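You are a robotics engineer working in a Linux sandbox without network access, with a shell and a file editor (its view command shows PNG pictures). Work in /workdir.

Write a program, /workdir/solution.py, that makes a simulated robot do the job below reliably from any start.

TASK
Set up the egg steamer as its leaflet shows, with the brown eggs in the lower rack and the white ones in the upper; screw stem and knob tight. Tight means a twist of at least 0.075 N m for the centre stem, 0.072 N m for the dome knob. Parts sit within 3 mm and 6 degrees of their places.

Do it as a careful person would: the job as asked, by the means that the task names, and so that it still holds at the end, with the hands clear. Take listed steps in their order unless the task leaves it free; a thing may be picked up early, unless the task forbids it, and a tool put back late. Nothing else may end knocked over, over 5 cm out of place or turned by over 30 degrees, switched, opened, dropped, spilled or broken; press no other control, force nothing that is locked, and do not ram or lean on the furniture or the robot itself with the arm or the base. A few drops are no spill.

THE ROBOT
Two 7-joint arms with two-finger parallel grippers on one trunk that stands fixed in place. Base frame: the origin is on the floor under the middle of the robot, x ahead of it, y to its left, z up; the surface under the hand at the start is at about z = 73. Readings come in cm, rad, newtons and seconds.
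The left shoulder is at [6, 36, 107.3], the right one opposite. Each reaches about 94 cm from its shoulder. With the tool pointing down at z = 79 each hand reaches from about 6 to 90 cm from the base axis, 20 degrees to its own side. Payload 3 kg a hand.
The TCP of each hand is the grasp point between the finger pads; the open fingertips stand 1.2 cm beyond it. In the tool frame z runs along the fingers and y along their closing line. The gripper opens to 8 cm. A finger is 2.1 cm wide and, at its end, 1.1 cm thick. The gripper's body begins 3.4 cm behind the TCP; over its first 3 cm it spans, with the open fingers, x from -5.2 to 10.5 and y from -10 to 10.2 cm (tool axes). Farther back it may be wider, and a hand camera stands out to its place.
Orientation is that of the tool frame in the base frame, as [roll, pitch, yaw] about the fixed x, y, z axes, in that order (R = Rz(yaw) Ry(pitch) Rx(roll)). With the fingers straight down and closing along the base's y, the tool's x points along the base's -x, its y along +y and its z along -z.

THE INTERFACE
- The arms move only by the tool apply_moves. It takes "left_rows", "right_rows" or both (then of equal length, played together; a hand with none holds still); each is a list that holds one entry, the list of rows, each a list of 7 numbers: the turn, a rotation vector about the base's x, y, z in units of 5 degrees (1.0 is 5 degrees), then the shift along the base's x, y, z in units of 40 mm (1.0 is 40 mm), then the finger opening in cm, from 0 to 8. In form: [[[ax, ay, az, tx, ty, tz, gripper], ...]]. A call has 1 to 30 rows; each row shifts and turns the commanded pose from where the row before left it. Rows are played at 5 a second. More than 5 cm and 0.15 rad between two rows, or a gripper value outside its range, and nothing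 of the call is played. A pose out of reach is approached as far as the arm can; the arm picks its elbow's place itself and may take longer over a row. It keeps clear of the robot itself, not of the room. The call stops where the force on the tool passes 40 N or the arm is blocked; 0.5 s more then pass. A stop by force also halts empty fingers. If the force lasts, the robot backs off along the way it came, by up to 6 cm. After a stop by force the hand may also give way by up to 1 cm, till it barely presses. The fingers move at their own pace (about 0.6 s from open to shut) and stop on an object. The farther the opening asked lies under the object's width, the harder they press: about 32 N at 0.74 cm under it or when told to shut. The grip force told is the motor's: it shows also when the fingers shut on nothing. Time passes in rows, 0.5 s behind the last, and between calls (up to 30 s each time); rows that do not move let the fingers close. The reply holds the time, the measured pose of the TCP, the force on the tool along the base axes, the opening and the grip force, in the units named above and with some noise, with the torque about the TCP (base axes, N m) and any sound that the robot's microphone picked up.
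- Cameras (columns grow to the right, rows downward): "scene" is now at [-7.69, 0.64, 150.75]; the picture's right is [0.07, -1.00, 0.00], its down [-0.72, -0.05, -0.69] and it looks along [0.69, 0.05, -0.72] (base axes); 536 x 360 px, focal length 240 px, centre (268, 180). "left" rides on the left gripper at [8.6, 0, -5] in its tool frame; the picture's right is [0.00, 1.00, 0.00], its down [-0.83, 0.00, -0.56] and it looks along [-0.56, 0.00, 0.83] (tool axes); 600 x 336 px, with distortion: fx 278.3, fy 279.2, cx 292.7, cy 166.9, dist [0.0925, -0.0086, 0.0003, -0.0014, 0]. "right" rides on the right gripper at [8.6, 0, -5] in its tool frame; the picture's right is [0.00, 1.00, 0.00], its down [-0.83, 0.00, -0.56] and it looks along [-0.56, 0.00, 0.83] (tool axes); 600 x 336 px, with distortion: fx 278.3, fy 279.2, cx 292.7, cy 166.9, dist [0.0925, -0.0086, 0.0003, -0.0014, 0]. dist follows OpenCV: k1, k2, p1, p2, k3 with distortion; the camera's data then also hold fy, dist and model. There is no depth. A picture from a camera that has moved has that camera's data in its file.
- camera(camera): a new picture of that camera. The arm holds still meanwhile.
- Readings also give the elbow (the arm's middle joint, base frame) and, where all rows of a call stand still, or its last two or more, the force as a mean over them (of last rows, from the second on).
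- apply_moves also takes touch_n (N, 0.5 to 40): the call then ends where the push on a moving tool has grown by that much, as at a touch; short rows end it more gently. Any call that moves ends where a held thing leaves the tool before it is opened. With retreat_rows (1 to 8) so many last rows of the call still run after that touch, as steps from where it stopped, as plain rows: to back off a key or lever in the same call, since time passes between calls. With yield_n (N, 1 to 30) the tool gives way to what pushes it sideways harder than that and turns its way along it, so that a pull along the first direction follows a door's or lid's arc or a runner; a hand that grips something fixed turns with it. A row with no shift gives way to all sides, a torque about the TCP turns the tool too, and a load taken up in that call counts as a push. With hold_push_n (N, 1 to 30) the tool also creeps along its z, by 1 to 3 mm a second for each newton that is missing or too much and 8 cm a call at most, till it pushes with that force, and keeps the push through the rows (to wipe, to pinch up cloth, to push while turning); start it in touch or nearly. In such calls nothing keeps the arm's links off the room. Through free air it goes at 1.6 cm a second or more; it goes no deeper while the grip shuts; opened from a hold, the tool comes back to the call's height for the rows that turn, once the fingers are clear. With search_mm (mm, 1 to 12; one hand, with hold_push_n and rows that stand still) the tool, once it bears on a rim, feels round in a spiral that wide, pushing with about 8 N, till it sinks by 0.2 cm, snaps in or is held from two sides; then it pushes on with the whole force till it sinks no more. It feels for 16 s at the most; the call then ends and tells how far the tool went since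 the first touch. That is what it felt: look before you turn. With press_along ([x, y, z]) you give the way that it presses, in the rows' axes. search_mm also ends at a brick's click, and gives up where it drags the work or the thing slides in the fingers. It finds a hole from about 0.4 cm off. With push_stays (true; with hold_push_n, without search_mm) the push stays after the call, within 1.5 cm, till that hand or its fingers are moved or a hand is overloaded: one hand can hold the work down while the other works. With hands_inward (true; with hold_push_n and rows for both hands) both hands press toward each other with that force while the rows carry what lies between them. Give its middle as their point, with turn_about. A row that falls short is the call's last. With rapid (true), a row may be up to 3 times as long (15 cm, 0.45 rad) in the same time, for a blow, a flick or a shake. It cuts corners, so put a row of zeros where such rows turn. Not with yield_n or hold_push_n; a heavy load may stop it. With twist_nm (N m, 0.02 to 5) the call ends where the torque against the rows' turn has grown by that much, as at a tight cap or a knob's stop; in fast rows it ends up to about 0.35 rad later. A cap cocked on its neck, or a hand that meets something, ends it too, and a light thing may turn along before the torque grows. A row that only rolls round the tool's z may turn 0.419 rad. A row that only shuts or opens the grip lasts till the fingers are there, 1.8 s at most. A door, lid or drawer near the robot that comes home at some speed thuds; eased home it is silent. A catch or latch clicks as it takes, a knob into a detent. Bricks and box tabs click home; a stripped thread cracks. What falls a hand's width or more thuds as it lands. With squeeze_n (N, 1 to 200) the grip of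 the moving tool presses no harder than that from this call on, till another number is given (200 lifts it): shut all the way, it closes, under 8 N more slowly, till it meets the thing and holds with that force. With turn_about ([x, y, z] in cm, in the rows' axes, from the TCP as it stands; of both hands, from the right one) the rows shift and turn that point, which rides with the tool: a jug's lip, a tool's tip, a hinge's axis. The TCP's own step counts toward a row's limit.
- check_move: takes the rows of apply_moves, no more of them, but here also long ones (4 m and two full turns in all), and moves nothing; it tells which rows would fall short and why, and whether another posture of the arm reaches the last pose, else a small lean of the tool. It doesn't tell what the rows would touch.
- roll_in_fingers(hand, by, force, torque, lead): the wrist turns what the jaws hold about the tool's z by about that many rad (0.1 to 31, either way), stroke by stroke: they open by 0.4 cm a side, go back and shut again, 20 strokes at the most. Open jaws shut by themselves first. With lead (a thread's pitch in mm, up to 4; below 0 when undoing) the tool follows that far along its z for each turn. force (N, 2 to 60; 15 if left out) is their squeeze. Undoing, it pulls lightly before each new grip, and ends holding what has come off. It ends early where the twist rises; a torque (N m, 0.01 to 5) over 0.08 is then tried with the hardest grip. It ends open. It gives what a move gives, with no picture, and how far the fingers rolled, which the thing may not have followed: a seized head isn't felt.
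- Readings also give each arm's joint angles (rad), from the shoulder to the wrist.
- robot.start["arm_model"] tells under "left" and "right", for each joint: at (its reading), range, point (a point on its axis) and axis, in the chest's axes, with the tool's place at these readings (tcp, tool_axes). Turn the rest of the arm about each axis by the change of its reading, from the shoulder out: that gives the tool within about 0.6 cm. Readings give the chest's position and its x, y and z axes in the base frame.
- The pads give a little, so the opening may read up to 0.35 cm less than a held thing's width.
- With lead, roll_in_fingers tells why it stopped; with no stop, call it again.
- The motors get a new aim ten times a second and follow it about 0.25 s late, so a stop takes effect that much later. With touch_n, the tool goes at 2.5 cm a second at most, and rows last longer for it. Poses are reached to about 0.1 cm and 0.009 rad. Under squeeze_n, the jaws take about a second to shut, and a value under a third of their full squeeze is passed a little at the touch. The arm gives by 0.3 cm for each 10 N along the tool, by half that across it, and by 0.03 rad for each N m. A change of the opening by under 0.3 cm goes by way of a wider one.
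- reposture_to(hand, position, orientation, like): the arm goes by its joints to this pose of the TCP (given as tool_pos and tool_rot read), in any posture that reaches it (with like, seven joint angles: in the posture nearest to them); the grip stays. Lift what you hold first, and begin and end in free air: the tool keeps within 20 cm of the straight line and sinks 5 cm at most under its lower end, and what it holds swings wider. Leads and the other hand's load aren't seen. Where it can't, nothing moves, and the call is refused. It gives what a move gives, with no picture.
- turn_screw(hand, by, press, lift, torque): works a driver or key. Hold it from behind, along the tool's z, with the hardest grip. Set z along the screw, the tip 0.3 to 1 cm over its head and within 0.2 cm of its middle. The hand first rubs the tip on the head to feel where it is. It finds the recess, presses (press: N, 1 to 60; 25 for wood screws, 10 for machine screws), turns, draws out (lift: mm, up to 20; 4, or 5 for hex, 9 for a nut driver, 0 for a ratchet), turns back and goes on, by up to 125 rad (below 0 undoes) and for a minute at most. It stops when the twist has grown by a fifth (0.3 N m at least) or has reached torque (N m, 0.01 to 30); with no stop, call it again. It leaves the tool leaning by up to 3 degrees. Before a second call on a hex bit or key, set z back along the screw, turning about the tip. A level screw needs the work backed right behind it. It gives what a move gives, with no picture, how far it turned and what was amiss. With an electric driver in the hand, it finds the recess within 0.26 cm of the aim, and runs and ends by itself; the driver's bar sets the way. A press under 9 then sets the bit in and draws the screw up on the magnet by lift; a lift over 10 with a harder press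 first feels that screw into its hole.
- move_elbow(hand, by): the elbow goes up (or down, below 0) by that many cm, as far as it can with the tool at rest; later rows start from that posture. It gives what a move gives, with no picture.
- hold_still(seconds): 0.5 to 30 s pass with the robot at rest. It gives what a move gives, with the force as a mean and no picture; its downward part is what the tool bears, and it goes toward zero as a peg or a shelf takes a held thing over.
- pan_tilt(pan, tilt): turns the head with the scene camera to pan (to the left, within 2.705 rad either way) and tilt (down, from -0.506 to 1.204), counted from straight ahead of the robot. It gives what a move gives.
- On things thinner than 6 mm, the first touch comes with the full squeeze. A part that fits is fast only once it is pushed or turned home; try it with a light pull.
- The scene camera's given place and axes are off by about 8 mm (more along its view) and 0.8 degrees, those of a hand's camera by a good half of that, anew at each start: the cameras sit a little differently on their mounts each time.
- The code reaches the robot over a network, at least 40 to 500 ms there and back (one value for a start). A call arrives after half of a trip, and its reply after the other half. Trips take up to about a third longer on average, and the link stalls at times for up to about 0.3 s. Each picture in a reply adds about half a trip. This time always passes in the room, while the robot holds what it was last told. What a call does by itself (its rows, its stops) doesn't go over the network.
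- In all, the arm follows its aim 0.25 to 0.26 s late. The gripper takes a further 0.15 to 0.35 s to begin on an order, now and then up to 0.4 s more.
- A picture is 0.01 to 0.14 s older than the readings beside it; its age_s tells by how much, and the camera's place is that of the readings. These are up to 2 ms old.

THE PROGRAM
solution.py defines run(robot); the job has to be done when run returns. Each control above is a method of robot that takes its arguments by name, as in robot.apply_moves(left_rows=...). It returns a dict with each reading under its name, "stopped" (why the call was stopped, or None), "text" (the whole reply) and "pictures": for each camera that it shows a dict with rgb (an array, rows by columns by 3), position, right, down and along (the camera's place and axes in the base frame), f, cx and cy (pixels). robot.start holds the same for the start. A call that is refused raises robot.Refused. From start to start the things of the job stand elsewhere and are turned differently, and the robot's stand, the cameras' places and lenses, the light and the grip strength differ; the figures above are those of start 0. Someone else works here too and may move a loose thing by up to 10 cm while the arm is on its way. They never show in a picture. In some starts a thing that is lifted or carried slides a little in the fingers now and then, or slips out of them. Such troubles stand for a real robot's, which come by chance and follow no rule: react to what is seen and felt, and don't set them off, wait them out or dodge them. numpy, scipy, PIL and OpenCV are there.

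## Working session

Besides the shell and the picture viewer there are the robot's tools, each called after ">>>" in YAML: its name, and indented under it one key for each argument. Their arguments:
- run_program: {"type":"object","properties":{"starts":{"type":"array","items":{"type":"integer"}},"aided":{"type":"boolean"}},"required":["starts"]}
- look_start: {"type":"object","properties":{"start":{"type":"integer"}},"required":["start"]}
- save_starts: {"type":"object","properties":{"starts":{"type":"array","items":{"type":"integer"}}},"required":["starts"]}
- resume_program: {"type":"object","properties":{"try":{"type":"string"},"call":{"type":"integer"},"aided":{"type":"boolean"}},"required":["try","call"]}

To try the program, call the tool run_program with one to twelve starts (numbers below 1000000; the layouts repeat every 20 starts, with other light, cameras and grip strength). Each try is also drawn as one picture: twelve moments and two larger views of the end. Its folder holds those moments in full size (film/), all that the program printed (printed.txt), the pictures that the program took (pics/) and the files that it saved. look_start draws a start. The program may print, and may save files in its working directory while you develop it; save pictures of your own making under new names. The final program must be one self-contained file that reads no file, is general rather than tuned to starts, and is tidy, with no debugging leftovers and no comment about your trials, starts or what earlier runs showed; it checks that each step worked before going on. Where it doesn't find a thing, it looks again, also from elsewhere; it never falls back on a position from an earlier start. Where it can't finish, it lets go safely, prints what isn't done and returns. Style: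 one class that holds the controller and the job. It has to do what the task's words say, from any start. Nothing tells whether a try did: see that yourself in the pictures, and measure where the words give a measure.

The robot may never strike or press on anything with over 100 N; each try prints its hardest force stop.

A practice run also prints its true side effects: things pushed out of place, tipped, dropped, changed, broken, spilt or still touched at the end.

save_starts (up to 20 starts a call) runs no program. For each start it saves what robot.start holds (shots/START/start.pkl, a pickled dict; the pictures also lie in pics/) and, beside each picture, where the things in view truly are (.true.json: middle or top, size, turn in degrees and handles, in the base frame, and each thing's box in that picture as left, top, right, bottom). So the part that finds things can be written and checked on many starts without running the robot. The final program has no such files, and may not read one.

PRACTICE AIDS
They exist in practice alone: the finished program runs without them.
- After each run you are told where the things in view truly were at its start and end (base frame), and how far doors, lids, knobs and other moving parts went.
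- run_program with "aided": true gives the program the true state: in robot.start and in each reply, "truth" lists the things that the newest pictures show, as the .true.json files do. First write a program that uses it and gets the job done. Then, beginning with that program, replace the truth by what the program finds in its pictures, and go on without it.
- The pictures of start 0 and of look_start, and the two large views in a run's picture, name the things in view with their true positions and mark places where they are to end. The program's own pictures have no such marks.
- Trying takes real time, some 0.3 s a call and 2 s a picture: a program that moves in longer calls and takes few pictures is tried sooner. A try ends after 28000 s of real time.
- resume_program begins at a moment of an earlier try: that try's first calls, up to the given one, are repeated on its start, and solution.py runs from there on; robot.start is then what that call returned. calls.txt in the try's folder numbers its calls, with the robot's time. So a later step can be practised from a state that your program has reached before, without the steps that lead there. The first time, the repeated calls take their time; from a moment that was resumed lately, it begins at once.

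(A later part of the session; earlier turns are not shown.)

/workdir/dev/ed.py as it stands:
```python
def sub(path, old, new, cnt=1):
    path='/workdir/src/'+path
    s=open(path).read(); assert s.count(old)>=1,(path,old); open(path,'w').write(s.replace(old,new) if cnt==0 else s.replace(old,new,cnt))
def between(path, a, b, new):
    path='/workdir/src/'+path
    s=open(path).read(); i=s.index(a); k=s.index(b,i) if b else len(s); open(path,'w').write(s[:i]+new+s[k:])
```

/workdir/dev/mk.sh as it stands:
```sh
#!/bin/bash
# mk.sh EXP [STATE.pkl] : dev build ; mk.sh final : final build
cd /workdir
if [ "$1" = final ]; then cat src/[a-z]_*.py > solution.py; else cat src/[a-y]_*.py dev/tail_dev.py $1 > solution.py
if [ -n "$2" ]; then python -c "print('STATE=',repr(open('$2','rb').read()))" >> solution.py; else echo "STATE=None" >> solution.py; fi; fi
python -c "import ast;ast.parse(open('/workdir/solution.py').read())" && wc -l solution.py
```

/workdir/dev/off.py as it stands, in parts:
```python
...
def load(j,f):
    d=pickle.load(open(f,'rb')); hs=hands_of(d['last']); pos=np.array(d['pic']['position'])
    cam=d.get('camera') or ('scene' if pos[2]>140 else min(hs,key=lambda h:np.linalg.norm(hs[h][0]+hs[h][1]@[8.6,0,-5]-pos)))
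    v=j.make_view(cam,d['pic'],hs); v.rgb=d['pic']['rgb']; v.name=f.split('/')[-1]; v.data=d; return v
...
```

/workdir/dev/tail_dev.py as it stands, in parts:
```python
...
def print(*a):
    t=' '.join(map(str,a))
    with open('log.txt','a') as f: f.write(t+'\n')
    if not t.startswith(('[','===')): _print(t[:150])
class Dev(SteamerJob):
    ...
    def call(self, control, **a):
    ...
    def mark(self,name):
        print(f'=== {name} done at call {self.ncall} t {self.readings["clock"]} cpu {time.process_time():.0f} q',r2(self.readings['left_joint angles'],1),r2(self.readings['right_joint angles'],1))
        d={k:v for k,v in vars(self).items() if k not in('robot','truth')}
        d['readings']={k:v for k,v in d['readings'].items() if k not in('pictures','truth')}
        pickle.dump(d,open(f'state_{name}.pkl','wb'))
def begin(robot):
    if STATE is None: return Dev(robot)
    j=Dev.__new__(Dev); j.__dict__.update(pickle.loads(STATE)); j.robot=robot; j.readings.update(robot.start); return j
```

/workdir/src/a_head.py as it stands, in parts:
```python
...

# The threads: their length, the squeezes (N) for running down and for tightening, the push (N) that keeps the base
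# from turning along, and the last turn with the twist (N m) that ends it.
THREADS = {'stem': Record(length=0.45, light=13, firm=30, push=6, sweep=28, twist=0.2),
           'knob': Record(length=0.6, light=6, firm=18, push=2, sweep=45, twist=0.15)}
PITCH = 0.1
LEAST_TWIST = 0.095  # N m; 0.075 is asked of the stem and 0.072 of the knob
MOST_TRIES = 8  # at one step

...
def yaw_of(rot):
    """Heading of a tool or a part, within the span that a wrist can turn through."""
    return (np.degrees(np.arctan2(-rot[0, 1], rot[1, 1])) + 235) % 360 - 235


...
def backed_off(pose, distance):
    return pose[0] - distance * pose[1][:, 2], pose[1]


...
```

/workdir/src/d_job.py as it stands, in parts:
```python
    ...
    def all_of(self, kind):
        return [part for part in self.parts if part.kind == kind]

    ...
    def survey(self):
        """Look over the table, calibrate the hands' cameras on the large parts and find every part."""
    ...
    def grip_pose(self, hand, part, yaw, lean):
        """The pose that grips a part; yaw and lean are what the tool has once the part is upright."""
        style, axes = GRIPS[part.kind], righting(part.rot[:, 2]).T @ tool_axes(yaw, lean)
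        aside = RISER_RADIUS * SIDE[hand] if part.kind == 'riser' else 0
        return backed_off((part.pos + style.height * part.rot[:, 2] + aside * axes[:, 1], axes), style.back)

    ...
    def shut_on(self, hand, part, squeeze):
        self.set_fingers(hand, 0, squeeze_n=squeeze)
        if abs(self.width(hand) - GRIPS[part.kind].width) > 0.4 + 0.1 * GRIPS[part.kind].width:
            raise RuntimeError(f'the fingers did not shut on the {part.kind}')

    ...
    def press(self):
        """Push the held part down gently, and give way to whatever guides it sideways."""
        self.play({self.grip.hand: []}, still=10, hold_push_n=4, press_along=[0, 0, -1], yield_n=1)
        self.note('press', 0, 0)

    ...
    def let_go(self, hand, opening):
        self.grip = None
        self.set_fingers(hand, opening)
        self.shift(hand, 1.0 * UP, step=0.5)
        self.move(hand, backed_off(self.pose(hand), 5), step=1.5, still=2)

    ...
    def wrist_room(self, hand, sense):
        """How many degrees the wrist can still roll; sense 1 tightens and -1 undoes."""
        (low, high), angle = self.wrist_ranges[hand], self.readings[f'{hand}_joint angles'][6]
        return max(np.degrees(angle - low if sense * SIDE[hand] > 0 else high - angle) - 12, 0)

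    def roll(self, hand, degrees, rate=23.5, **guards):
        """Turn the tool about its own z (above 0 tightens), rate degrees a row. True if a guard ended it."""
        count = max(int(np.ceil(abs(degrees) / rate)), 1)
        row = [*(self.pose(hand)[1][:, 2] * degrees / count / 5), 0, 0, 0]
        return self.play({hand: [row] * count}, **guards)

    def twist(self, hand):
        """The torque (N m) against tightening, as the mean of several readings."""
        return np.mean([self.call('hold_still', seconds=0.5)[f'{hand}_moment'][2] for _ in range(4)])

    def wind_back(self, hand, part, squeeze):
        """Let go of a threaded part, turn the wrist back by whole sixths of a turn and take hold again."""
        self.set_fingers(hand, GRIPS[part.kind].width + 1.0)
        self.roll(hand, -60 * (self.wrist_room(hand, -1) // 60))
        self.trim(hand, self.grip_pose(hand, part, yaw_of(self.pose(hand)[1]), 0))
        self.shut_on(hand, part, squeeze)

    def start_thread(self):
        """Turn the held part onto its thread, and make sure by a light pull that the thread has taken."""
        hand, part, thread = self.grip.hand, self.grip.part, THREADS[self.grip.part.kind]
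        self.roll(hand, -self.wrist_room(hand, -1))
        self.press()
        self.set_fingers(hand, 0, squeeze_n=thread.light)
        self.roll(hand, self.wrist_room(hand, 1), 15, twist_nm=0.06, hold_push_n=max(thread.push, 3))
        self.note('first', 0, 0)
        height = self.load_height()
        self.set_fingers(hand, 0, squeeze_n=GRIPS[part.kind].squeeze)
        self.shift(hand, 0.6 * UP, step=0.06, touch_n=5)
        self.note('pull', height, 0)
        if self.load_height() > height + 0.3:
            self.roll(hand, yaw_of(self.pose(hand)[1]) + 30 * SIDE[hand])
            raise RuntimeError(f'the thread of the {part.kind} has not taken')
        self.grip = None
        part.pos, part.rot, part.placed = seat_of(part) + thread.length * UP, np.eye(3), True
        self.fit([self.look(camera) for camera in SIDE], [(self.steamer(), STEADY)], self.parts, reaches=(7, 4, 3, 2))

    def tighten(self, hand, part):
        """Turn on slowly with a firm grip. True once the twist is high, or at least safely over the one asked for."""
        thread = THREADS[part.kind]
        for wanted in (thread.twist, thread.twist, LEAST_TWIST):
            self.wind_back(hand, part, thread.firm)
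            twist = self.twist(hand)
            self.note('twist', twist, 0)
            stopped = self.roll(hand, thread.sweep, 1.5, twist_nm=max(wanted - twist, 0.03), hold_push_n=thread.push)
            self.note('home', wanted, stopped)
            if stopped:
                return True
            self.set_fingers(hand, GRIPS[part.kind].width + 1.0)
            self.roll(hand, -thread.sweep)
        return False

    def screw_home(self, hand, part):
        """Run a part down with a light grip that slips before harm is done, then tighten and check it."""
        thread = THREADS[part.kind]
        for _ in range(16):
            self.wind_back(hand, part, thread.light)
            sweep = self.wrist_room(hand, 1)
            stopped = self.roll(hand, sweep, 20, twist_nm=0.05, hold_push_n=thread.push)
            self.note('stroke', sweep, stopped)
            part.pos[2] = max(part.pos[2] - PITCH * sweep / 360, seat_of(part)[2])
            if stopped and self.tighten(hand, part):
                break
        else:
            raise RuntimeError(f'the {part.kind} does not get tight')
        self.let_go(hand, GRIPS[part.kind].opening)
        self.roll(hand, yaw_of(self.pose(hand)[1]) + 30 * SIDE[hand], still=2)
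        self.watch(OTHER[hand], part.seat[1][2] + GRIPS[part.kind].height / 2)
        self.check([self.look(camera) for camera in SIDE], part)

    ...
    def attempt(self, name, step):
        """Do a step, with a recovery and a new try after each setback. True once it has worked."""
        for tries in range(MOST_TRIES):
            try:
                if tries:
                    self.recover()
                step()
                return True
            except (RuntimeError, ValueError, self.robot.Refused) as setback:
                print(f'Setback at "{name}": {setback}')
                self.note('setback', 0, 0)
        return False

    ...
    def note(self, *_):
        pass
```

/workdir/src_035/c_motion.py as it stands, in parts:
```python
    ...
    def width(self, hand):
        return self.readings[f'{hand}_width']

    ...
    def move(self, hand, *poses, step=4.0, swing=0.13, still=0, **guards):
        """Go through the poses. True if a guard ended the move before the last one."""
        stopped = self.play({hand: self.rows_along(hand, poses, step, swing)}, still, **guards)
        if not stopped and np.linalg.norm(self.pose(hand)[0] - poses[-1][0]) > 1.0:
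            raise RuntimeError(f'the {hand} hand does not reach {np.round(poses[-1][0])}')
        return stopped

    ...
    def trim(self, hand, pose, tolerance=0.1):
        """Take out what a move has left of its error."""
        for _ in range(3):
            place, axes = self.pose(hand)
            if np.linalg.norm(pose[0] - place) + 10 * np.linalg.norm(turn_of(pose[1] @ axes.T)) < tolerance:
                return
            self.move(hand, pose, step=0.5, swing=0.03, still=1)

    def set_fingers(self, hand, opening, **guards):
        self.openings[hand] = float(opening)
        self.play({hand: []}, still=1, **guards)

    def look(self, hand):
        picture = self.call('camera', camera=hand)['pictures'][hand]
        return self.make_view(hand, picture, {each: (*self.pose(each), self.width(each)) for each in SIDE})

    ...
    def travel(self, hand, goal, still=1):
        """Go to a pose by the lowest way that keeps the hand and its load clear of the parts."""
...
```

```bash
cd /workdir; cat > dev/f9.py <<'E'
# probe how tight the knob is
def run(robot):
    j=begin(robot)
    knob=j.all_of('knob')[0]; hand='left'
    def T():
        j.look('right'); return [(t['name'][-4:],t['yaw']+90,t['foot_top_z']) for t in j.truth if t['name'] in('dome knob','steamer base','steamer dome')]
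    print('before',T())
    j.openings[hand]=5
    pose=j.grip_pose(hand,knob,20,0)
    j.travel(hand,backed_off(pose,6)); j.move(hand,pose,step=0.5,still=1); j.trim(hand,pose)
    j.shut_on(hand,knob,18)
    for k in range(24):
        j.roll(hand,3 if k<10 else 8,1.5)
        tw=j.twist(hand)
        print('P',k,'yaw %.0f'%yaw_of(j.pose(hand)[1]),'%.3f'%tw,T() if k%3==2 or tw>0.16 else '')
        if tw>0.16: break
    j.let_go(hand,5)
E
tail -3 runs/042_start43/calls.txt; dev/mk.sh dev/f9.py runs/042_start43/state_knob.pkl
```

```text
498 1132.0 s camera
499 1137.3 s apply_moves
500 1140.9 s apply_moves
1522 solution.py
```

>>> resume_program:
  try: "042_start43"
  call: 498
  aided: true

```text
start 43: the program ran to its end; ended at 1328 s after 138 calls; force stops 0; side effects: none; picture: runs/043_start43/film.png
truly, at the start (base frame, cm): steamer base middle [69.0, 4.5, 77.0], turned -90.0 degrees; egg rack middle [72.4, -28.3, 77.4], turned -90.0 degrees; brown egg middle [53.5, -8.9, 77.4], turned -90.0 degrees; brown egg middle [60.5, -8.9, 77.4], turned -90.0 degrees; brown egg middle [67.5, -8.9, 77.4], turned -90.0 degrees; brown egg middle [74.5, -8.9, 77.4], turned -90.0 degrees; egg rack middle [55.6, -28.3, 77.4], turned -90.0 degrees; white egg middle [53.5, -15.7, 77.4], turned -90.0 degrees; white egg middle [60.5, -15.7, 77.4], turned -90.0 degrees; white egg middle [67.5, -15.7, 77.4], turned -90.0 degrees; white egg middle [74.5, -15.7, 77.4], turned -90.0 degrees; riser ring middle [72.6, 36.0, 77.7], turned -90.0 degrees; steamer dome middle [55.4, 36.0, 78.3], turned -90.0 degrees; centre stem middle [70.0, 19.5, 82.5], turned -90.0 degrees; dome knob middle [59.0, 19.5, 75.2], turned -90.0 degrees; stem holder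 middle [70.0, 19.5, 75.6], turned -90.0 degrees
truly, at the end (base frame, cm): steamer base middle [68.7, 5.4, 77.0], turned -100.0 degrees; egg rack middle [68.7, 5.4, 88.8], turned -99.0 degrees; brown egg middle [72.1, 7.8, 80.9], turned -168.0 degrees; brown egg middle [66.2, 8.8, 80.9], turned -115.0 degrees; brown egg middle [71.2, 1.9, 80.9], turned -66.0 degrees; brown egg middle [65.3, 2.9, 80.9], turned -126.0 degrees; egg rack middle [68.7, 5.4, 82.4], turned -99.0 degrees; white egg middle [72.1, 7.9, 87.3], turned -168.0 degrees; white egg middle [66.1, 8.7, 87.3], turned -99.0 degrees; white egg middle [71.2, 2.0, 87.3], turned -29.0 degrees; white egg middle [65.3, 2.9, 87.3], turned -102.0 degrees; riser ring middle [68.8, 5.3, 82.7], turned -73.0 degrees; steamer dome middle [68.8, 5.3, 89.7], turned -100.0 degrees; centre stem middle [68.7, 5.4, 86.9], turned -73.0 degrees; dome knob middle [68.7, 5.4, 94.9], turned 172.0 degrees; slate grey board middle [64.0, 4.5, 73.6], turned -90.0 degrees
before [('base', 0.0, [74.2, 79.9]), ('dome', 1.0, [85.6, 93.9]), ('knob', 2.0, [93.9, 95.9])]
P 0 yaw 17 0.020 
P 1 yaw 14 -0.005 
P 2 yaw 11 0.025 [('base', 0.0, [74.2, 79.9]), ('dome', 1.0, [85.6, 93.9]), ('knob', -8.0, [93.9, 95.9])]
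P 3 yaw 8 0.007 
P 4 yaw 5 0.033 
P 5 yaw 2 0.022 [('base', 0.0, [74.2, 79.9]), ('dome', 1.0, [85.6, 93.9]), ('knob', -17.0, [93.9, 95.9])]
P 6 yaw -1 0.020 
P 7 yaw -4 0.025 
P 8 yaw -7 0.045 [('base', 0.0, [74.2, 79.9]), ('dome', 1.0, [85.6, 93.9]), ('knob', -25.0, [93.9, 95.9])]
P 9 yaw -10 0.025 
P 10 yaw -18 0.065 
P 11 yaw -26 0.055 [('base', 0.0, [74.2, 79.9]), ('dome', 0.0, [85.6, 93.9]), ('knob', -43.0, [93.9, 95.9])]
P 12 yaw -34 0.033 
P 13 yaw -42 0.083 
P 14 yaw -50 0.138 [('base', 0.0, [74.2, 79.9]), ('dome', 0.0, [85.6, 93.9]), ('knob', -67.0, [93.9, 95.9])]
P 15 yaw -58 0.105 
P 16 yaw -66 0.090 
P 17 yaw -74 0.110 [('base', -3.0, [74.2, 79.9]), ('dome', -2.0, [85.6, 93.9]), ('knob', -86.0, [93.9, 95.9])]
P 18 yaw -82 0.117 
P 19 yaw -90 0.100 
P 20 yaw -98 0.098 [('base', -7.0, [74.2, 80.1]), ('dome', -7.0, [85.6, 94.0]), ('knob', 265.0, [93.9, 95.9])]
P 21 yaw -106 0.040 
P 22 yaw -114 0.095 
P 23 yaw -122 0.163 [('base', -10.0, [74.1, 80.3]), ('dome', -10.0, [85.5, 94.3]), ('knob', 262.0, [94.0, 96.1])]
```

```bash
cd /workdir; python - <<'E'
import pickle,glob
for r in ('042_start43','042_start40','042_start41','043_start43'):
  out=[]
  for f in sorted(glob.glob(f'/workdir/runs/{r}/v*.pkl')):
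    d=pickle.load(open(f,'rb'))
    T={t['name']:t for t in d['truth'] or []}
    g=lambda n:(round(T[n]['yaw']+90),T[n]['foot_top_z'][0]) if n in T else None
    o=(g('centre stem'),g('dome knob'),g('steamer base'))
    if int(f[-7:-4])>66 or int(f[-7:-4])%15==7: out.append((f[-7:-4],*o))
  print(r); [print('  ',o) for o in out]
E
sed -n 400,500p runs/043_start43/calls.txt | awk '{printf "%s:%s ",$1,$2}' | cut -c1-600; ls runs/028*; cat runs/028*/printed.txt | cut -c1-200 | tail -40
```

```text
042_start43
   ('007', (0, 74.5), (0, 74.2), (0, 74.2))
   ('022', (1, 78.8), (0, 74.2), (1, 74.2))
   ('037', (1, 78.8), (0, 74.2), (1, 74.2))
   ('052', (1, 78.8), (0, 74.2), (1, 74.2))
   ('067', (1, 78.8), (0, 74.2), (1, 74.2))
   ('068', (1, 78.8), (0, 74.2), (1, 74.2))
   ('069', (1, 78.8), (0, 74.2), (1, 74.2))
   ('070', (1, 78.8), (0, 74.2), (1, 74.2))
   ('071', (1, 78.8), (0, 74.2), (1, 74.2))
   ('072', (1, 78.8), (0, 96.2), (1, 74.2))
   ('073', (1, 78.8), (0, 96.2), (1, 74.2))
   ('074', (1, 78.8), (174, 94.4), (1, 74.2))
   ('075', (1, 78.8), (174, 94.4), (1, 74.2))
   ('076', (1, 78.8), (73, 93.9), (1, 74.2))
   ('077', (1, 78.8), (73, 93.9), (1, 74.2))
042_start40
   ('007', (0, 74.5), (0, 74.2), (0, 74.2))
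   ('022', (0, 78.8), (0, 74.2), (0, 74.2))
   ('037', (0, 78.8), (0, 74.2), (0, 74.2))
   ('052', (0, 78.8), (0, 74.2), (0, 74.2))
   ('067', (0, 78.8), (0, 74.2), (0, 74.2))
   ('068', (0, 78.8), (0, 74.2), (0, 74.2))
   ('069', (0, 78.8), (0, 74.2), (0, 74.2))
   ('070', (0, 78.8), (0, 74.2), (0, 74.2))
   ('071', (0, 78.8), (0, 74.2), (0, 74.2))
   ('072', (0, 78.8), (-8, 96.4), (0, 74.2))
   ('073', (0, 78.8), (-8, 96.4), (0, 74.2))
   ('074', (82, 78.8), (165, 94.4), (0, 74.2))
   ('075', (82, 78.8), (165, 94.4), (0, 74.2))
   ('076', (28, 78.8), (-40, 93.9), (0, 74.2))
   ('077', (28, 78.8), (-40, 93.9), (0, 74.2))
042_start41
   ('007', (0, 74.5), (0, 74.2), (0, 74.2))
   ('022', (0, 78.8), (0, 74.2), (0, 74.2))
   ('037', (0, 78.8), (0, 74.2), (0, 74.2))
   ('052', (0, 78.8), (0, 74.2), (0, 74.2))
   ('067', (0, 78.8), (0, 74.2), (0, 74.2))
   ('068', (0, 78.8), (0, 74.2), (0, 74.2))
   ('069', (0, 78.8), (0, 74.2), (0, 74.2))
   ('070', (0, 78.8), (0, 74.2), (0, 74.2))
   ('071', (0, 78.8), (0, 74.2), (0, 74.2))
   ('072', (0, 78.8), (0, 74.2), (0, 74.2))
   ('073', (0, 78.8), (0, 74.2), (0, 74.2))
   ('074', (0, 78.8), (0, 74.2), (0, 74.2))
   ('075', (0, 78.8), (0, 74.2), (0, 74.2))
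   ('076', (0, 78.8), (0, 74.2), (0, 74.2))
   ('077', (0, 78.8), (0, 74.2), (0, 74.2))
   ('078', (0, 78.8), (0, 74.2), (0, 74.2))
   ('079', (0, 78.8), (0, 74.2), (0, 74.2))
   ('080', (0, 78.8), (0, 74.2), (0, 74.2))
   ('081', (0, 78.8), (0, 74.2), (0, 74.2))
   ('082', (0, 78.8), (0, 74.2), (0, 74.2))
   ('083', (0, 78.8), (0, 74.2), (0, 74.2))
   ('084', (0, 78.8), (0, 74.2), (0, 74.2))
   ('085', (0, 78.8), (0, 74.2), (0, 74.2))
   ('086', (0, 78.8), (0, 74.2), (0, 74.2))
   ('087', (0, 78.8), (0, 74.2), (0, 74.2))
   ('088', (0, 78.8), (0, 74.2), (0, 74.2))
   ('089', (0, 78.8), (0, 96.3), (0, 74.2))
   ('090', (0, 78.8), (0, 96.3), (0, 74.2))
   ('091', (76, 78.8), (168, 94.4), (0, 74.2))
   ('092', (76, 78.8), (168, 94.4), (0, 74.2))
   ('093', (28, 78.8), (165, 94.2), (0, 74.2))
   ('094', (28, 78.8), (165, 94.2), (0, 74.2))
   ('095', (28, 78.8), (165, 94.2), (0, 74.2))
   ('096', (28, 78.8), (165, 94.2), (0, 74.2))
   ('097', (28, 78.8), (-30, 93.9), (0, 74.2))
   ('098', (28, 78.8), (-30, 93.9), (0, 74.2))
043_start43
   ('078', (28, 78.8), (2, 93.9), (0, 74.2))
   ('079', (28, 78.8), (-8, 93.9), (0, 74.2))
   ('080', (27, 78.8), (-17, 93.9), (0, 74.2))
   ('081', (27, 78.8), (-25, 93.9), (0, 74.2))
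   ('082', (27, 78.8), (-43, 93.9), (0, 74.2))
   ('083', (27, 78.8), (-67, 93.9), (0, 74.2))
   ('084', (25, 78.8), (-86, 93.9), (-3, 74.2))
   ('085', (20, 78.9), (265, 93.9), (-7, 74.2))
   ('086', (17, 78.9), (262, 94.0), (-10, 74.1))
400:902.7 401:904.9 402:905.4 403:906.1 404:913.1 405:913.5 406:917.4 407:918.8 408:920.2 409:922.7 410:924.3 411:928.8 412:930.2 413:931.6 414:932.1 415:932.8 416:936.2 417:937.6 418:939.0 419:941.7 420:944.7 421:945.9 422:947.9 423:950.6 424:952.3 425:957.5 426:959.1 427:961.7 428:962.2 429:963.0 430:965.6 431:968.8 432:970.1 433:971.5 434:974.3 435:978.2 436:979.8 437:983.0 438:984.4 439:985.7 440:987.1 441:989.3 442:993.2 443:994.6 444:997.9 445:999.1 446:1000.4 447:1002.8 448:1006.8 449:1008.4 450:1011.5 451:1012.9 452:1014.3 453:1015.6 454:1019.1 455:1023.1 456:1024.7 457:1027.9 458:1029
calls.txt
film.png
printed.txt
solution.py
start {'base': (-1.0, 74.2), 'dome': (0.0, 85.6), 'stem': (-1.0, 78.8), 'knob': (116.0, 93.9)}
wound {'base': (-1.0, 74.2), 'dome': (0.0, 85.6), 'stem': (-1.0, 78.8), 'knob': (116.0, 93.9)} 25.8
T 0.03 True turned 0.6 held -0.007 {'base': (-1.0, 74.2), 'dome': (0.0, 85.6), 'stem': (-1.0, 78.8), 'knob': (116.0, 93.9)}
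T 0.05 True turned 1.8 held -0.020 {'base': (-1.0, 74.2), 'dome': (0.0, 85.6), 'stem': (-1.0, 78.8), 'knob': (114.0, 93.9)}
T 0.07 True turned 5.5 held -0.020 {'base': (-1.0, 74.2), 'dome': (0.0, 85.6), 'stem': (-1.0, 78.8), 'knob': (108.0, 93.9)}
T 0.09 True turned 6.1 held 0.022 {'base': (-1.0, 74.2), 'dome': (0.0, 85.6), 'stem': (-1.0, 78.8), 'knob': (102.0, 93.9)}
T 0.11 True turned 9.0 held -0.010 {'base': (-1.0, 74.2), 'dome': (0.0, 85.6), 'stem': (-1.0, 78.8), 'knob': (93.0, 93.9)}
T 0.13 True turned 3.3 held -0.028 {'base': (-1.0, 74.2), 'dome': (0.0, 85.6), 'stem': (-1.0, 78.8), 'knob': (90.0, 93.9)}
T 0.16 True turned 3.9 held -0.025 {'base': (-1.0, 74.2), 'dome': (0.0, 85.6), 'stem': (-1.0, 78.8), 'knob': (86.0, 93.9)}
T 0.2 True turned 15.6 held -0.040 {'base': (-1.0, 74.2), 'dome': (0.0, 85.6), 'stem': (-1.0, 78.8), 'knob': (71.0, 93.9)}
undo T 0.03 True turned -0.2 held 0.048 {'base': (-1.0, 74.2), 'dome': (0.0, 85.6), 'stem': (-1.0, 78.8), 'knob': (71.0, 93.9)}
undo T 0.05 True turned 0.0 held 0.045 {'base': (-1.0, 74.2), 'dome': (0.0, 85.6), 'stem': (-1.0, 78.8), 'knob': (71.0, 93.9)}
undo T 0.07 True turned -0.1 held 0.020 {'base': (-1.0, 74.2), 'dome': (0.0, 85.6), 'stem': (-1.0, 78.8), 'knob': (71.0, 93.9)}
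undo T 0.09 True turned -0.2 held 0.042 {'base': (-1.0, 74.2), 'dome': (0.0, 85.6), 'stem': (-1.0, 78.8), 'knob': (71.0, 93.9)}
undo T 0.11 True turned -0.2 held 0.043 {'base': (-1.0, 74.2), 'dome': (0.0, 85.6), 'stem': (-1.0, 78.8), 'knob': (72.0, 93.9)}
undo T 0.13 True turned -0.5 held -0.010 {'base': (-1.0, 74.2), 'dome': (0.0, 85.6), 'stem': (-1.0, 78.8), 'knob': (72.0, 93.9)}
```

```bash
cd /workdir
python - <<'E'
exec(open('dev/ed.py').read())
sub('d_job.py','''        self.roll(hand, -self.wrist_room(hand, -1))
        self.press()
        self.set_fingers(hand, 0, squeeze_n=thread.light)''','''        self.set_fingers(hand, 0, squeeze_n=thread.light)''')
E
cat > dev/f9.py <<'E'
# knob on, then probe how tight it is
def run(robot):
    j=begin(robot)
    def T():
        j.look('right'); return {t['name'][-4:]:t['yaw']+90 for t in j.truth if t['name'] in('dome knob','steamer base','steamer dome','centre stem')}
    j.attempt('knob',j.fit_knob); j.mark('knob')
    knob=j.all_of('knob')[0]; hand='left'
    print('before',T())
    j.openings[hand]=5
    pose=j.grip_pose(hand,knob,0,0)
    j.travel(hand,backed_off(pose,6)); j.move(hand,pose,step=0.5,still=1); j.trim(hand,pose)
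    print('zero',j.twist(hand))
    j.shut_on(hand,knob,20)
    for sense,step,n in((1,1.5,3),(-1,1.5,8),(1,3,6),(-1,1.5,4)):
        for k in range(n):
            M=[]
            for i in range(4):
                j.roll(hand,sense*step,1.5); M.append(j.readings['left_moment'][2])
            print('P',sense,'yaw %.0f'%yaw_of(j.pose(hand)[1]),M,'%.3f'%np.mean(M),T())
        print('relax',[j.call('hold_still',seconds=0.5)['left_moment'][2] for _ in range(6)])
    j.let_go(hand,5)
E
dev/mk.sh dev/f9.py runs/042_start43/state_dome.pkl
```

```text
1524 solution.py
```

>>> resume_program:
  try: "042_start43"
  call: 403
  aided: true

```text
start 43: the program ran to its end; ended at 1293 s after 236 calls; force stops 0; side effects: none; picture: runs/044_start43/film.png
truly, at the start (base frame, cm): steamer base middle [69.0, 4.5, 77.0], turned -90.0 degrees; egg rack middle [72.4, -28.3, 77.4], turned -90.0 degrees; brown egg middle [53.5, -8.9, 77.4], turned -90.0 degrees; brown egg middle [60.5, -8.9, 77.4], turned -90.0 degrees; brown egg middle [67.5, -8.9, 77.4], turned -90.0 degrees; brown egg middle [74.5, -8.9, 77.4], turned -90.0 degrees; egg rack middle [55.6, -28.3, 77.4], turned -90.0 degrees; white egg middle [53.5, -15.7, 77.4], turned -90.0 degrees; white egg middle [60.5, -15.7, 77.4], turned -90.0 degrees; white egg middle [67.5, -15.7, 77.4], turned -90.0 degrees; white egg middle [74.5, -15.7, 77.4], turned -90.0 degrees; riser ring middle [72.6, 36.0, 77.7], turned -90.0 degrees; steamer dome middle [55.4, 36.0, 78.3], turned -90.0 degrees; centre stem middle [70.0, 19.5, 82.5], turned -90.0 degrees; dome knob middle [59.0, 19.5, 75.2], turned -90.0 degrees; stem holder middle [70.0, 19.5, 75.6], turned -90.0 degrees
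truly, at the end (base frame, cm): steamer base middle [69.0, 4.5, 77.0], turned -90.0 degrees; egg rack middle [69.0, 4.6, 88.8], turned -89.0 degrees; brown egg middle [71.9, 7.5, 80.9], turned -158.0 degrees; brown egg middle [65.9, 7.5, 80.9], turned -105.0 degrees; brown egg middle [72.0, 1.6, 80.9], turned -56.0 degrees; brown egg middle [66.0, 1.5, 80.9], turned -116.0 degrees; egg rack middle [69.0, 4.5, 82.4], turned -89.0 degrees; white egg middle [71.9, 7.6, 87.3], turned -158.0 degrees; white egg middle [65.9, 7.4, 87.3], turned -89.0 degrees; white egg middle [72.1, 1.7, 87.3], turned -20.0 degrees; white egg middle [66.1, 1.5, 87.3], turned -92.0 degrees; riser ring middle [69.1, 4.5, 82.7], turned -63.0 degrees; steamer dome middle [69.0, 4.5, 89.7], turned -90.0 degrees; dome knob middle [69.0, 4.5, 94.9], turned -141.0 degrees; slate grey board middle [64.0, 4.5, 73.6], turned -90.0 degrees; stem holder middle [70.0, 19.5, 75.6], turned -90.0 degrees
before {'base': 0.0, 'dome': 1.0, 'stem': 0.0, 'knob': -35.0}
zero 0.012499999999999999
P 1 yaw -6 [0.15, 0.1, 0.16, 0.19] 0.150 {'base': 0.0, 'dome': 1.0, 'stem': 0.0, 'knob': -41.0}
P 1 yaw -11 [0.15, 0.19, 0.17, 0.15] 0.165 {'base': 0.0, 'dome': 1.0, 'stem': 0.0, 'knob': -46.0}
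P 1 yaw -18 [0.19, 0.16, 0.17, 0.17] 0.173 {'base': 0.0, 'dome': 0.0, 'stem': 0.0, 'knob': -52.0}
relax [0.09, 0.04, 0.11, 0.08, 0.02, 0.04]
P -1 yaw -12 [-0.19, -0.17, -0.17, -0.16] -0.173 {'base': 0.0, 'dome': 1.0, 'stem': 0.0, 'knob': -47.0}
P -1 yaw -6 [-0.13, -0.14, -0.12, -0.1] -0.122 {'base': 0.0, 'dome': 1.0, 'stem': 0.0, 'knob': -41.0}
P -1 yaw -0 [-0.12, -0.12, -0.09, -0.12] -0.112 {'base': 0.0, 'dome': 1.0, 'stem': 0.0, 'knob': -35.0}
P -1 yaw 6 [-0.14, -0.1, -0.09, -0.08] -0.103 {'base': 0.0, 'dome': 1.0, 'stem': 0.0, 'knob': -29.0}
P -1 yaw 12 [-0.09, -0.07, -0.05, -0.12] -0.083 {'base': 0.0, 'dome': 1.0, 'stem': 0.0, 'knob': -23.0}
P -1 yaw 18 [-0.07, -0.06, -0.06, -0.06] -0.062 {'base': 0.0, 'dome': 1.0, 'stem': 0.0, 'knob': -17.0}
P -1 yaw 24 [-0.02, -0.05, -0.05, -0.05] -0.043 {'base': 0.0, 'dome': 1.0, 'stem': 0.0, 'knob': -11.0}
P -1 yaw 30 [-0.01, -0.02, -0.02, -0.04] -0.022 {'base': 0.0, 'dome': 1.0, 'stem': 0.0, 'knob': -5.0}
relax [0.0, 0.0, -0.02, -0.02, -0.03, 0.01]
P 1 yaw 18 [0.06, 0.03, 0.06, 0.06] 0.052 {'base': 0.0, 'dome': 1.0, 'stem': 0.0, 'knob': -17.0}
P 1 yaw 6 [0.13, 0.06, 0.08, 0.13] 0.100 {'base': 0.0, 'dome': 1.0, 'stem': 0.0, 'knob': -29.0}
P 1 yaw -6 [0.09, 0.12, 0.11, 0.18] 0.125 {'base': 0.0, 'dome': 1.0, 'stem': 0.0, 'knob': -41.0}
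P 1 yaw -17 [0.12, 0.2, 0.19, 0.19] 0.175 {'base': 0.0, 'dome': 1.0, 'stem': 0.0, 'knob': -52.0}
P 1 yaw -30 [0.25, 0.29, 0.2, 0.27] 0.253 {'base': 0.0, 'dome': 0.0, 'stem': 0.0, 'knob': -64.0}
P 1 yaw -41 [0.26, 0.27, 0.31, 0.33] 0.293 {'base': 0.0, 'dome': 0.0, 'stem': 0.0, 'knob': -75.0}
relax [0.11, 0.06, 0.02, -0.01, 0.1, 0.01]
P -1 yaw -37 [-0.28, -0.15, -0.2, -0.16] -0.198 {'base': 0.0, 'dome': 0.0, 'stem': 0.0, 'knob': -70.0}
P -1 yaw -30 [-0.24, -0.2, -0.2, -0.2] -0.210 {'base': 0.0, 'dome': 0.0, 'stem': 0.0, 'knob': -63.0}
P -1 yaw -25 [-0.22, -0.15, -0.18, -0.19] -0.185 {'base': 0.0, 'dome': 0.0, 'stem': 0.0, 'knob': -58.0}
P -1 yaw -18 [-0.16, -0.17, -0.18, -0.19] -0.175 {'base': 0.0, 'dome': 0.0, 'stem': 0.0, 'knob': -51.0}
relax [-0.09, -0.04, -0.02, -0.05, -0.03, -0.02]
```

```bash
cd /workdir
cat > dev/f10.py <<'E'
# stem in, then probe how tight it is
def run(robot):
    j=begin(robot)
    def T():
        j.look('right'); return {t['name'][-4:]:t['yaw']+90 for t in j.truth if t['name'] in('steamer base','centre stem')}
    j.survey(); j.attempt('stem',j.fit_stem); j.mark('stem')
    stem=j.all_of('stem')[0]; hand='left'
    print('before',T())
    j.openings[hand]=3.5
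    pose=j.grip_pose(hand,stem,-30,0)
    j.travel(hand,backed_off(pose,6)); j.move(hand,pose,step=0.5,still=1); j.trim(hand,pose)
    print('zero',j.twist(hand))
    j.shut_on(hand,stem,200)
    for sense,step,n in((1,1,3),(-1,1.5,9),(1,1.5,11)):
        for k in range(n):
            M=[]
            for i in range(4):
                j.roll(hand,sense*step,1.5); M.append(j.readings['left_moment'][2])
            print('P',sense,'yaw %.0f'%yaw_of(j.pose(hand)[1]),M,'%.3f'%np.mean(M),j.width(hand),T())
    j.let_go(hand,3.5)
E
dev/mk.sh dev/f10.py
```

```text
1523 solution.py
```

>>> run_program:
  starts: [46,47]
  aided: true

```text
start 46: the program ran to its end; ended at 320 s after 265 calls; force stops 0; side effects: none; picture: runs/045_start46/film.png
truly, at the start (base frame, cm): steamer base middle [69.0, 4.5, 77.0], turned -90.0 degrees; egg rack middle [72.4, -28.3, 77.4], turned -90.0 degrees; brown egg middle [53.5, -8.9, 77.4], turned -90.0 degrees; brown egg middle [60.5, -8.9, 77.4], turned -90.0 degrees; brown egg middle [67.5, -8.9, 77.4], turned -90.0 degrees; brown egg middle [74.5, -8.9, 77.4], turned -90.0 degrees; egg rack middle [55.6, -28.3, 77.4], turned -90.0 degrees; white egg middle [53.5, -15.7, 77.4], turned -90.0 degrees; white egg middle [60.5, -15.7, 77.4], turned -90.0 degrees; white egg middle [67.5, -15.7, 77.4], turned -90.0 degrees; white egg middle [74.5, -15.7, 77.4], turned -90.0 degrees; riser ring middle [72.6, 36.0, 77.7], turned -90.0 degrees; steamer dome middle [55.4, 36.0, 78.3], turned -90.0 degrees; centre stem middle [70.0, 19.5, 82.5], turned -90.0 degrees; dome knob middle [59.0, 19.5, 75.2], turned -90.0 degrees; stem holder middle [70.0, 19.5, 75.6], turned -90.0 degrees
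truly, at the end (base frame, cm): steamer base middle [69.0, 4.5, 77.0], turned -91.0 degrees; egg rack middle [72.4, -28.3, 77.4], turned -90.0 degrees; brown egg middle [53.5, -8.9, 77.4], turned -90.0 degrees; brown egg middle [60.5, -8.9, 77.4], turned -90.0 degrees; brown egg middle [67.5, -8.9, 77.4], turned -90.0 degrees; brown egg middle [74.5, -8.9, 77.4], turned -90.0 degrees; egg rack middle [55.6, -28.3, 77.4], turned -90.0 degrees; white egg middle [53.5, -15.7, 77.4], turned -90.0 degrees; white egg middle [60.5, -15.7, 77.4], turned -90.0 degrees; white egg middle [67.5, -15.7, 77.4], turned -90.0 degrees; white egg middle [74.5, -15.7, 77.4], turned -90.0 degrees; riser ring middle [72.6, 36.0, 77.7], turned -90.0 degrees; steamer dome middle [55.4, 36.0, 78.3], turned -90.0 degrees; centre stem middle [69.0, 4.5, 86.9], turned -91.0 degrees; dome knob middle [59.0, 19.5, 75.2], turned -90.0 degrees; slate grey board middle [64.0, 4.5, 73.6], turned -90.0 degrees
before {'base': 0.0, 'stem': 0.0}
zero 0.0075
P 1 yaw -34 [0.1, 0.05, 0.05, 0.04] 0.060 1.27 {'base': 0.0, 'stem': 0.0}
P 1 yaw -38 [0.05, 0.0, 0.02, 0.04] 0.028 1.26 {'base': 0.0, 'stem': 0.0}
P 1 yaw -42 [-0.02, 0.01, -0.02, 0.02] -0.002 1.27 {'base': 0.0, 'stem': 0.0}
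P -1 yaw -37 [-0.16, -0.12, -0.13, -0.13] -0.135 1.27 {'base': 0.0, 'stem': 5.0}
P -1 yaw -30 [-0.08, -0.09, -0.09, -0.11] -0.092 1.27 {'base': 0.0, 'stem': 11.0}
P -1 yaw -24 [-0.08, -0.09, -0.04, -0.06] -0.068 1.27 {'base': 0.0, 'stem': 17.0}
P -1 yaw -18 [-0.02, -0.03, -0.05, -0.06] -0.040 1.27 {'base': 0.0, 'stem': 23.0}
P -1 yaw -12 [-0.04, 0.01, 0.01, -0.02] -0.010 1.27 {'base': 0.0, 'stem': 29.0}
P -1 yaw -7 [-0.02, 0.0, 0.01, -0.01] -0.005 1.27 {'base': 1.0, 'stem': 35.0}
P -1 yaw -0 [-0.01, -0.01, -0.02, 0.02] -0.005 1.27 {'base': 1.0, 'stem': 41.0}
P -1 yaw 6 [0.0, -0.02, 0.01, 0.02] 0.003 1.27 {'base': 1.0, 'stem': 48.0}
P -1 yaw 12 [-0.01, -0.01, 0.01, 0.03] 0.005 1.27 {'base': 1.0, 'stem': 54.0}
P 1 yaw 6 [0.02, 0.02, -0.02, 0.01] 0.007 1.27 {'base': 1.0, 'stem': 48.0}
P 1 yaw -0 [0.02, -0.01, -0.02, 0.0] -0.003 1.27 {'base': 1.0, 'stem': 42.0}
P 1 yaw -6 [0.0, -0.03, 0.0, 0.0] -0.007 1.27 {'base': 1.0, 'stem': 37.0}
P 1 yaw -12 [0.0, -0.01, 0.0, -0.01] -0.005 1.27 {'base': 1.0, 'stem': 30.0}
P 1 yaw -18 [0.02, -0.01, -0.01, 0.01] 0.003 1.27 {'base': 0.0, 'stem': 25.0}
P 1 yaw -24 [0.01, 0.02, 0.05, 0.09] 0.042 1.27 {'base': 0.0, 'stem': 19.0}
P 1 yaw -30 [0.03, 0.06, 0.05, 0.06] 0.050 1.27 {'base': -1.0, 'stem': 14.0}
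P 1 yaw -36 [0.08, 0.07, 0.1, 0.09] 0.085 1.27 {'base': -1.0, 'stem': 10.0}
P 1 yaw -42 [0.15, 0.13, 0.15, 0.11] 0.135 1.27 {'base': -1.0, 'stem': 5.0}
P 1 yaw -48 [0.1, 0.15, 0.1, 0.16] 0.128 1.27 {'base': -1.0, 'stem': 0.0}
P 1 yaw -54 [0.14, 0.17, 0.14, 0.13] 0.145 1.27 {'base': -1.0, 'stem': -1.0}

start 47: the program ran to its end; ended at 364 s after 259 calls; force stops 0; side effects: none; picture: runs/045_start47/film.png
truly, at the start (base frame, cm): steamer base middle [69.0, 4.5, 77.0], turned -90.0 degrees; egg rack middle [72.4, -28.3, 77.4], turned -90.0 degrees; brown egg middle [53.5, -8.9, 77.4], turned -90.0 degrees; brown egg middle [60.5, -8.9, 77.4], turned -90.0 degrees; brown egg middle [67.5, -8.9, 77.4], turned -90.0 degrees; brown egg middle [74.5, -8.9, 77.4], turned -90.0 degrees; egg rack middle [55.6, -28.3, 77.4], turned -90.0 degrees; white egg middle [53.5, -15.7, 77.4], turned -90.0 degrees; white egg middle [60.5, -15.7, 77.4], turned -90.0 degrees; white egg middle [67.5, -15.7, 77.4], turned -90.0 degrees; white egg middle [74.5, -15.7, 77.4], turned -90.0 degrees; riser ring middle [72.6, 36.0, 77.7], turned -90.0 degrees; steamer dome middle [55.4, 36.0, 78.3], turned -90.0 degrees; centre stem middle [70.0, 19.5, 82.5], turned -90.0 degrees; dome knob middle [59.0, 19.5, 75.2], turned -90.0 degrees; pepper mill head middle [79.5, -45.2, 74.7], turned -90.0 degrees
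truly, at the end (base frame, cm): steamer base middle [69.0, 4.4, 77.0], turned -96.0 degrees; egg rack middle [72.4, -28.3, 77.4], turned -90.0 degrees; brown egg middle [53.5, -8.9, 77.4], turned -90.0 degrees; brown egg middle [60.5, -8.9, 77.4], turned -90.0 degrees; brown egg middle [67.5, -8.9, 77.4], turned -90.0 degrees; brown egg middle [74.5, -8.9, 77.4], turned -90.0 degrees; egg rack middle [55.6, -28.3, 77.4], turned -90.0 degrees; white egg middle [53.5, -15.7, 77.4], turned -90.0 degrees; white egg middle [60.5, -15.7, 77.4], turned -90.0 degrees; white egg middle [67.5, -15.7, 77.4], turned -90.0 degrees; white egg middle [74.5, -15.7, 77.4], turned -90.0 degrees; riser ring middle [72.6, 36.0, 77.7], turned -90.0 degrees; steamer dome middle [55.4, 36.0, 78.3], turned -90.0 degrees; centre stem middle [69.0, 4.4, 86.9], turned -96.0 degrees; dome knob middle [59.0, 19.5, 75.2], turned -90.0 degrees; slate grey board middle [64.0, 4.5, 73.6], turned -90.0 degrees
before {'base': 0.0, 'stem': 0.0}
zero -0.005
P 1 yaw -34 [0.05, 0.06, 0.0, 0.07] 0.045 1.24 {'base': -1.0, 'stem': -1.0}
P 1 yaw -38 [0.03, 0.08, 0.09, 0.06] 0.065 1.23 {'base': -1.0, 'stem': -1.0}
P 1 yaw -42 [0.0, 0.05, -0.01, 0.07] 0.028 1.26 {'base': -1.0, 'stem': -1.0}
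P -1 yaw -36 [-0.14, -0.15, -0.11, -0.14] -0.135 1.26 {'base': -1.0, 'stem': 4.0}
P -1 yaw -30 [-0.13, -0.08, -0.12, -0.08] -0.103 1.26 {'base': -1.0, 'stem': 11.0}
P -1 yaw -24 [-0.07, -0.09, -0.11, -0.06] -0.083 1.26 {'base': -1.0, 'stem': 17.0}
P -1 yaw -18 [-0.03, -0.04, -0.03, 0.0] -0.025 1.26 {'base': 0.0, 'stem': 23.0}
P -1 yaw -12 [-0.02, 0.0, -0.03, -0.01] -0.015 1.26 {'base': 0.0, 'stem': 29.0}
P -1 yaw -6 [0.04, -0.02, -0.05, 0.01] -0.005 1.26 {'base': 0.0, 'stem': 35.0}
P -1 yaw -0 [0.0, -0.01, 0.01, 0.0] 0.000 1.26 {'base': 0.0, 'stem': 41.0}
P -1 yaw 6 [-0.03, -0.01, -0.02, -0.03] -0.022 1.26 {'base': 0.0, 'stem': 47.0}
P -1 yaw 12 [-0.01, 0.03, 0.01, 0.02] 0.013 1.26 {'base': 0.0, 'stem': 53.0}
P 1 yaw 6 [0.01, -0.02, -0.02, 0.0] -0.007 1.26 {'base': 0.0, 'stem': 48.0}
P 1 yaw 0 [0.0, -0.02, -0.01, -0.01] -0.010 1.26 {'base': 0.0, 'stem': 42.0}
P 1 yaw -6 [0.0, -0.02, 0.02, -0.02] -0.005 1.26 {'base': -1.0, 'stem': 36.0}
P 1 yaw -12 [0.0, 0.0, 0.01, 0.0] 0.003 1.26 {'base': -2.0, 'stem': 30.0}
P 1 yaw -18 [-0.01, 0.04, -0.03, 0.0] 0.000 1.26 {'base': -2.0, 'stem': 24.0}
P 1 yaw -24 [0.03, 0.02, 0.01, 0.07] 0.033 1.26 {'base': -2.0, 'stem': 19.0}
P 1 yaw -30 [0.06, 0.05, 0.03, 0.08] 0.055 1.26 {'base': -2.0, 'stem': 14.0}
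P 1 yaw -36 [0.04, 0.07, 0.07, 0.05] 0.058 1.25 {'base': -2.0, 'stem': 9.0}
P 1 yaw -42 [0.1, 0.05, 0.12, 0.09] 0.090 1.25 {'base': -3.0, 'stem': 4.0}
P 1 yaw -48 [0.04, 0.05, 0.14, 0.1] 0.083 1.26 {'base': -5.0, 'stem': -1.0}
P 1 yaw -54 [0.13, 0.15, 0.12, 0.11] 0.128 1.26 {'base': -6.0, 'stem': -6.0}
```

```bash
cd /workdir
python - <<'E'
exec(open('dev/ed.py').read())
between('d_job.py','    def twist(self, hand):','    def wind_back(','')
between('d_job.py','    def tighten(self, hand, part):','    def screw_home(','''    def tighten(self, hand, part):
        """Turn on slowly with a firm grip. True if the twist passes the one asked for; a margin is then added."""
        thread = THREADS[part.kind]

        def stroke(twist):
            self.wind_back(hand, part, thread.firm)
            return self.roll(hand, thread.sweep, 1.5, twist_nm=twist, hold_push_n=thread.push)

        tight = stroke(LEAST_TWIST)
        self.note('least', 0, tight)
        if tight:
            stroke(MOST_TWIST)
            self.note('most', 0, 0)
        return tight

''')
between('a_head.py','# The threads:','MOST_TRIES','''# The threads: their length, the squeezes (N) for running down and for tightening, the push (N) that keeps the base
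# from turning along, and the length of a tightening stroke.
THREADS = {'stem': Record(length=0.45, light=13, firm=30, push=6, sweep=28),
           'knob': Record(length=0.6, light=6, firm=18, push=2, sweep=45)}
PITCH = 0.1
LEAST_TWIST, MOST_TWIST = 0.095, 0.2  # N m; 0.075 is asked of the stem and 0.072 of the knob
''')
sub('d_job.py','"""Turn the held part onto its thread, and make sure by a light pull that the thread has taken."""','"""Turn the held part onto its thread, and make sure by a light pull that the thread has taken."""')
E
cat >> dev/f1.py <<'E'
_wind_up=Dev.wind_up
def wind_up(self):
    if self.truth:
        print('FINAL',{t['name'][-4:]:t['yaw']+90 for t in self.truth if t['name'] in('dome knob','steamer base','centre stem')})
    _wind_up(self)
Dev.wind_up=wind_up
E
dev/mk.sh dev/f1.py
```

```text
1515 solution.py
```

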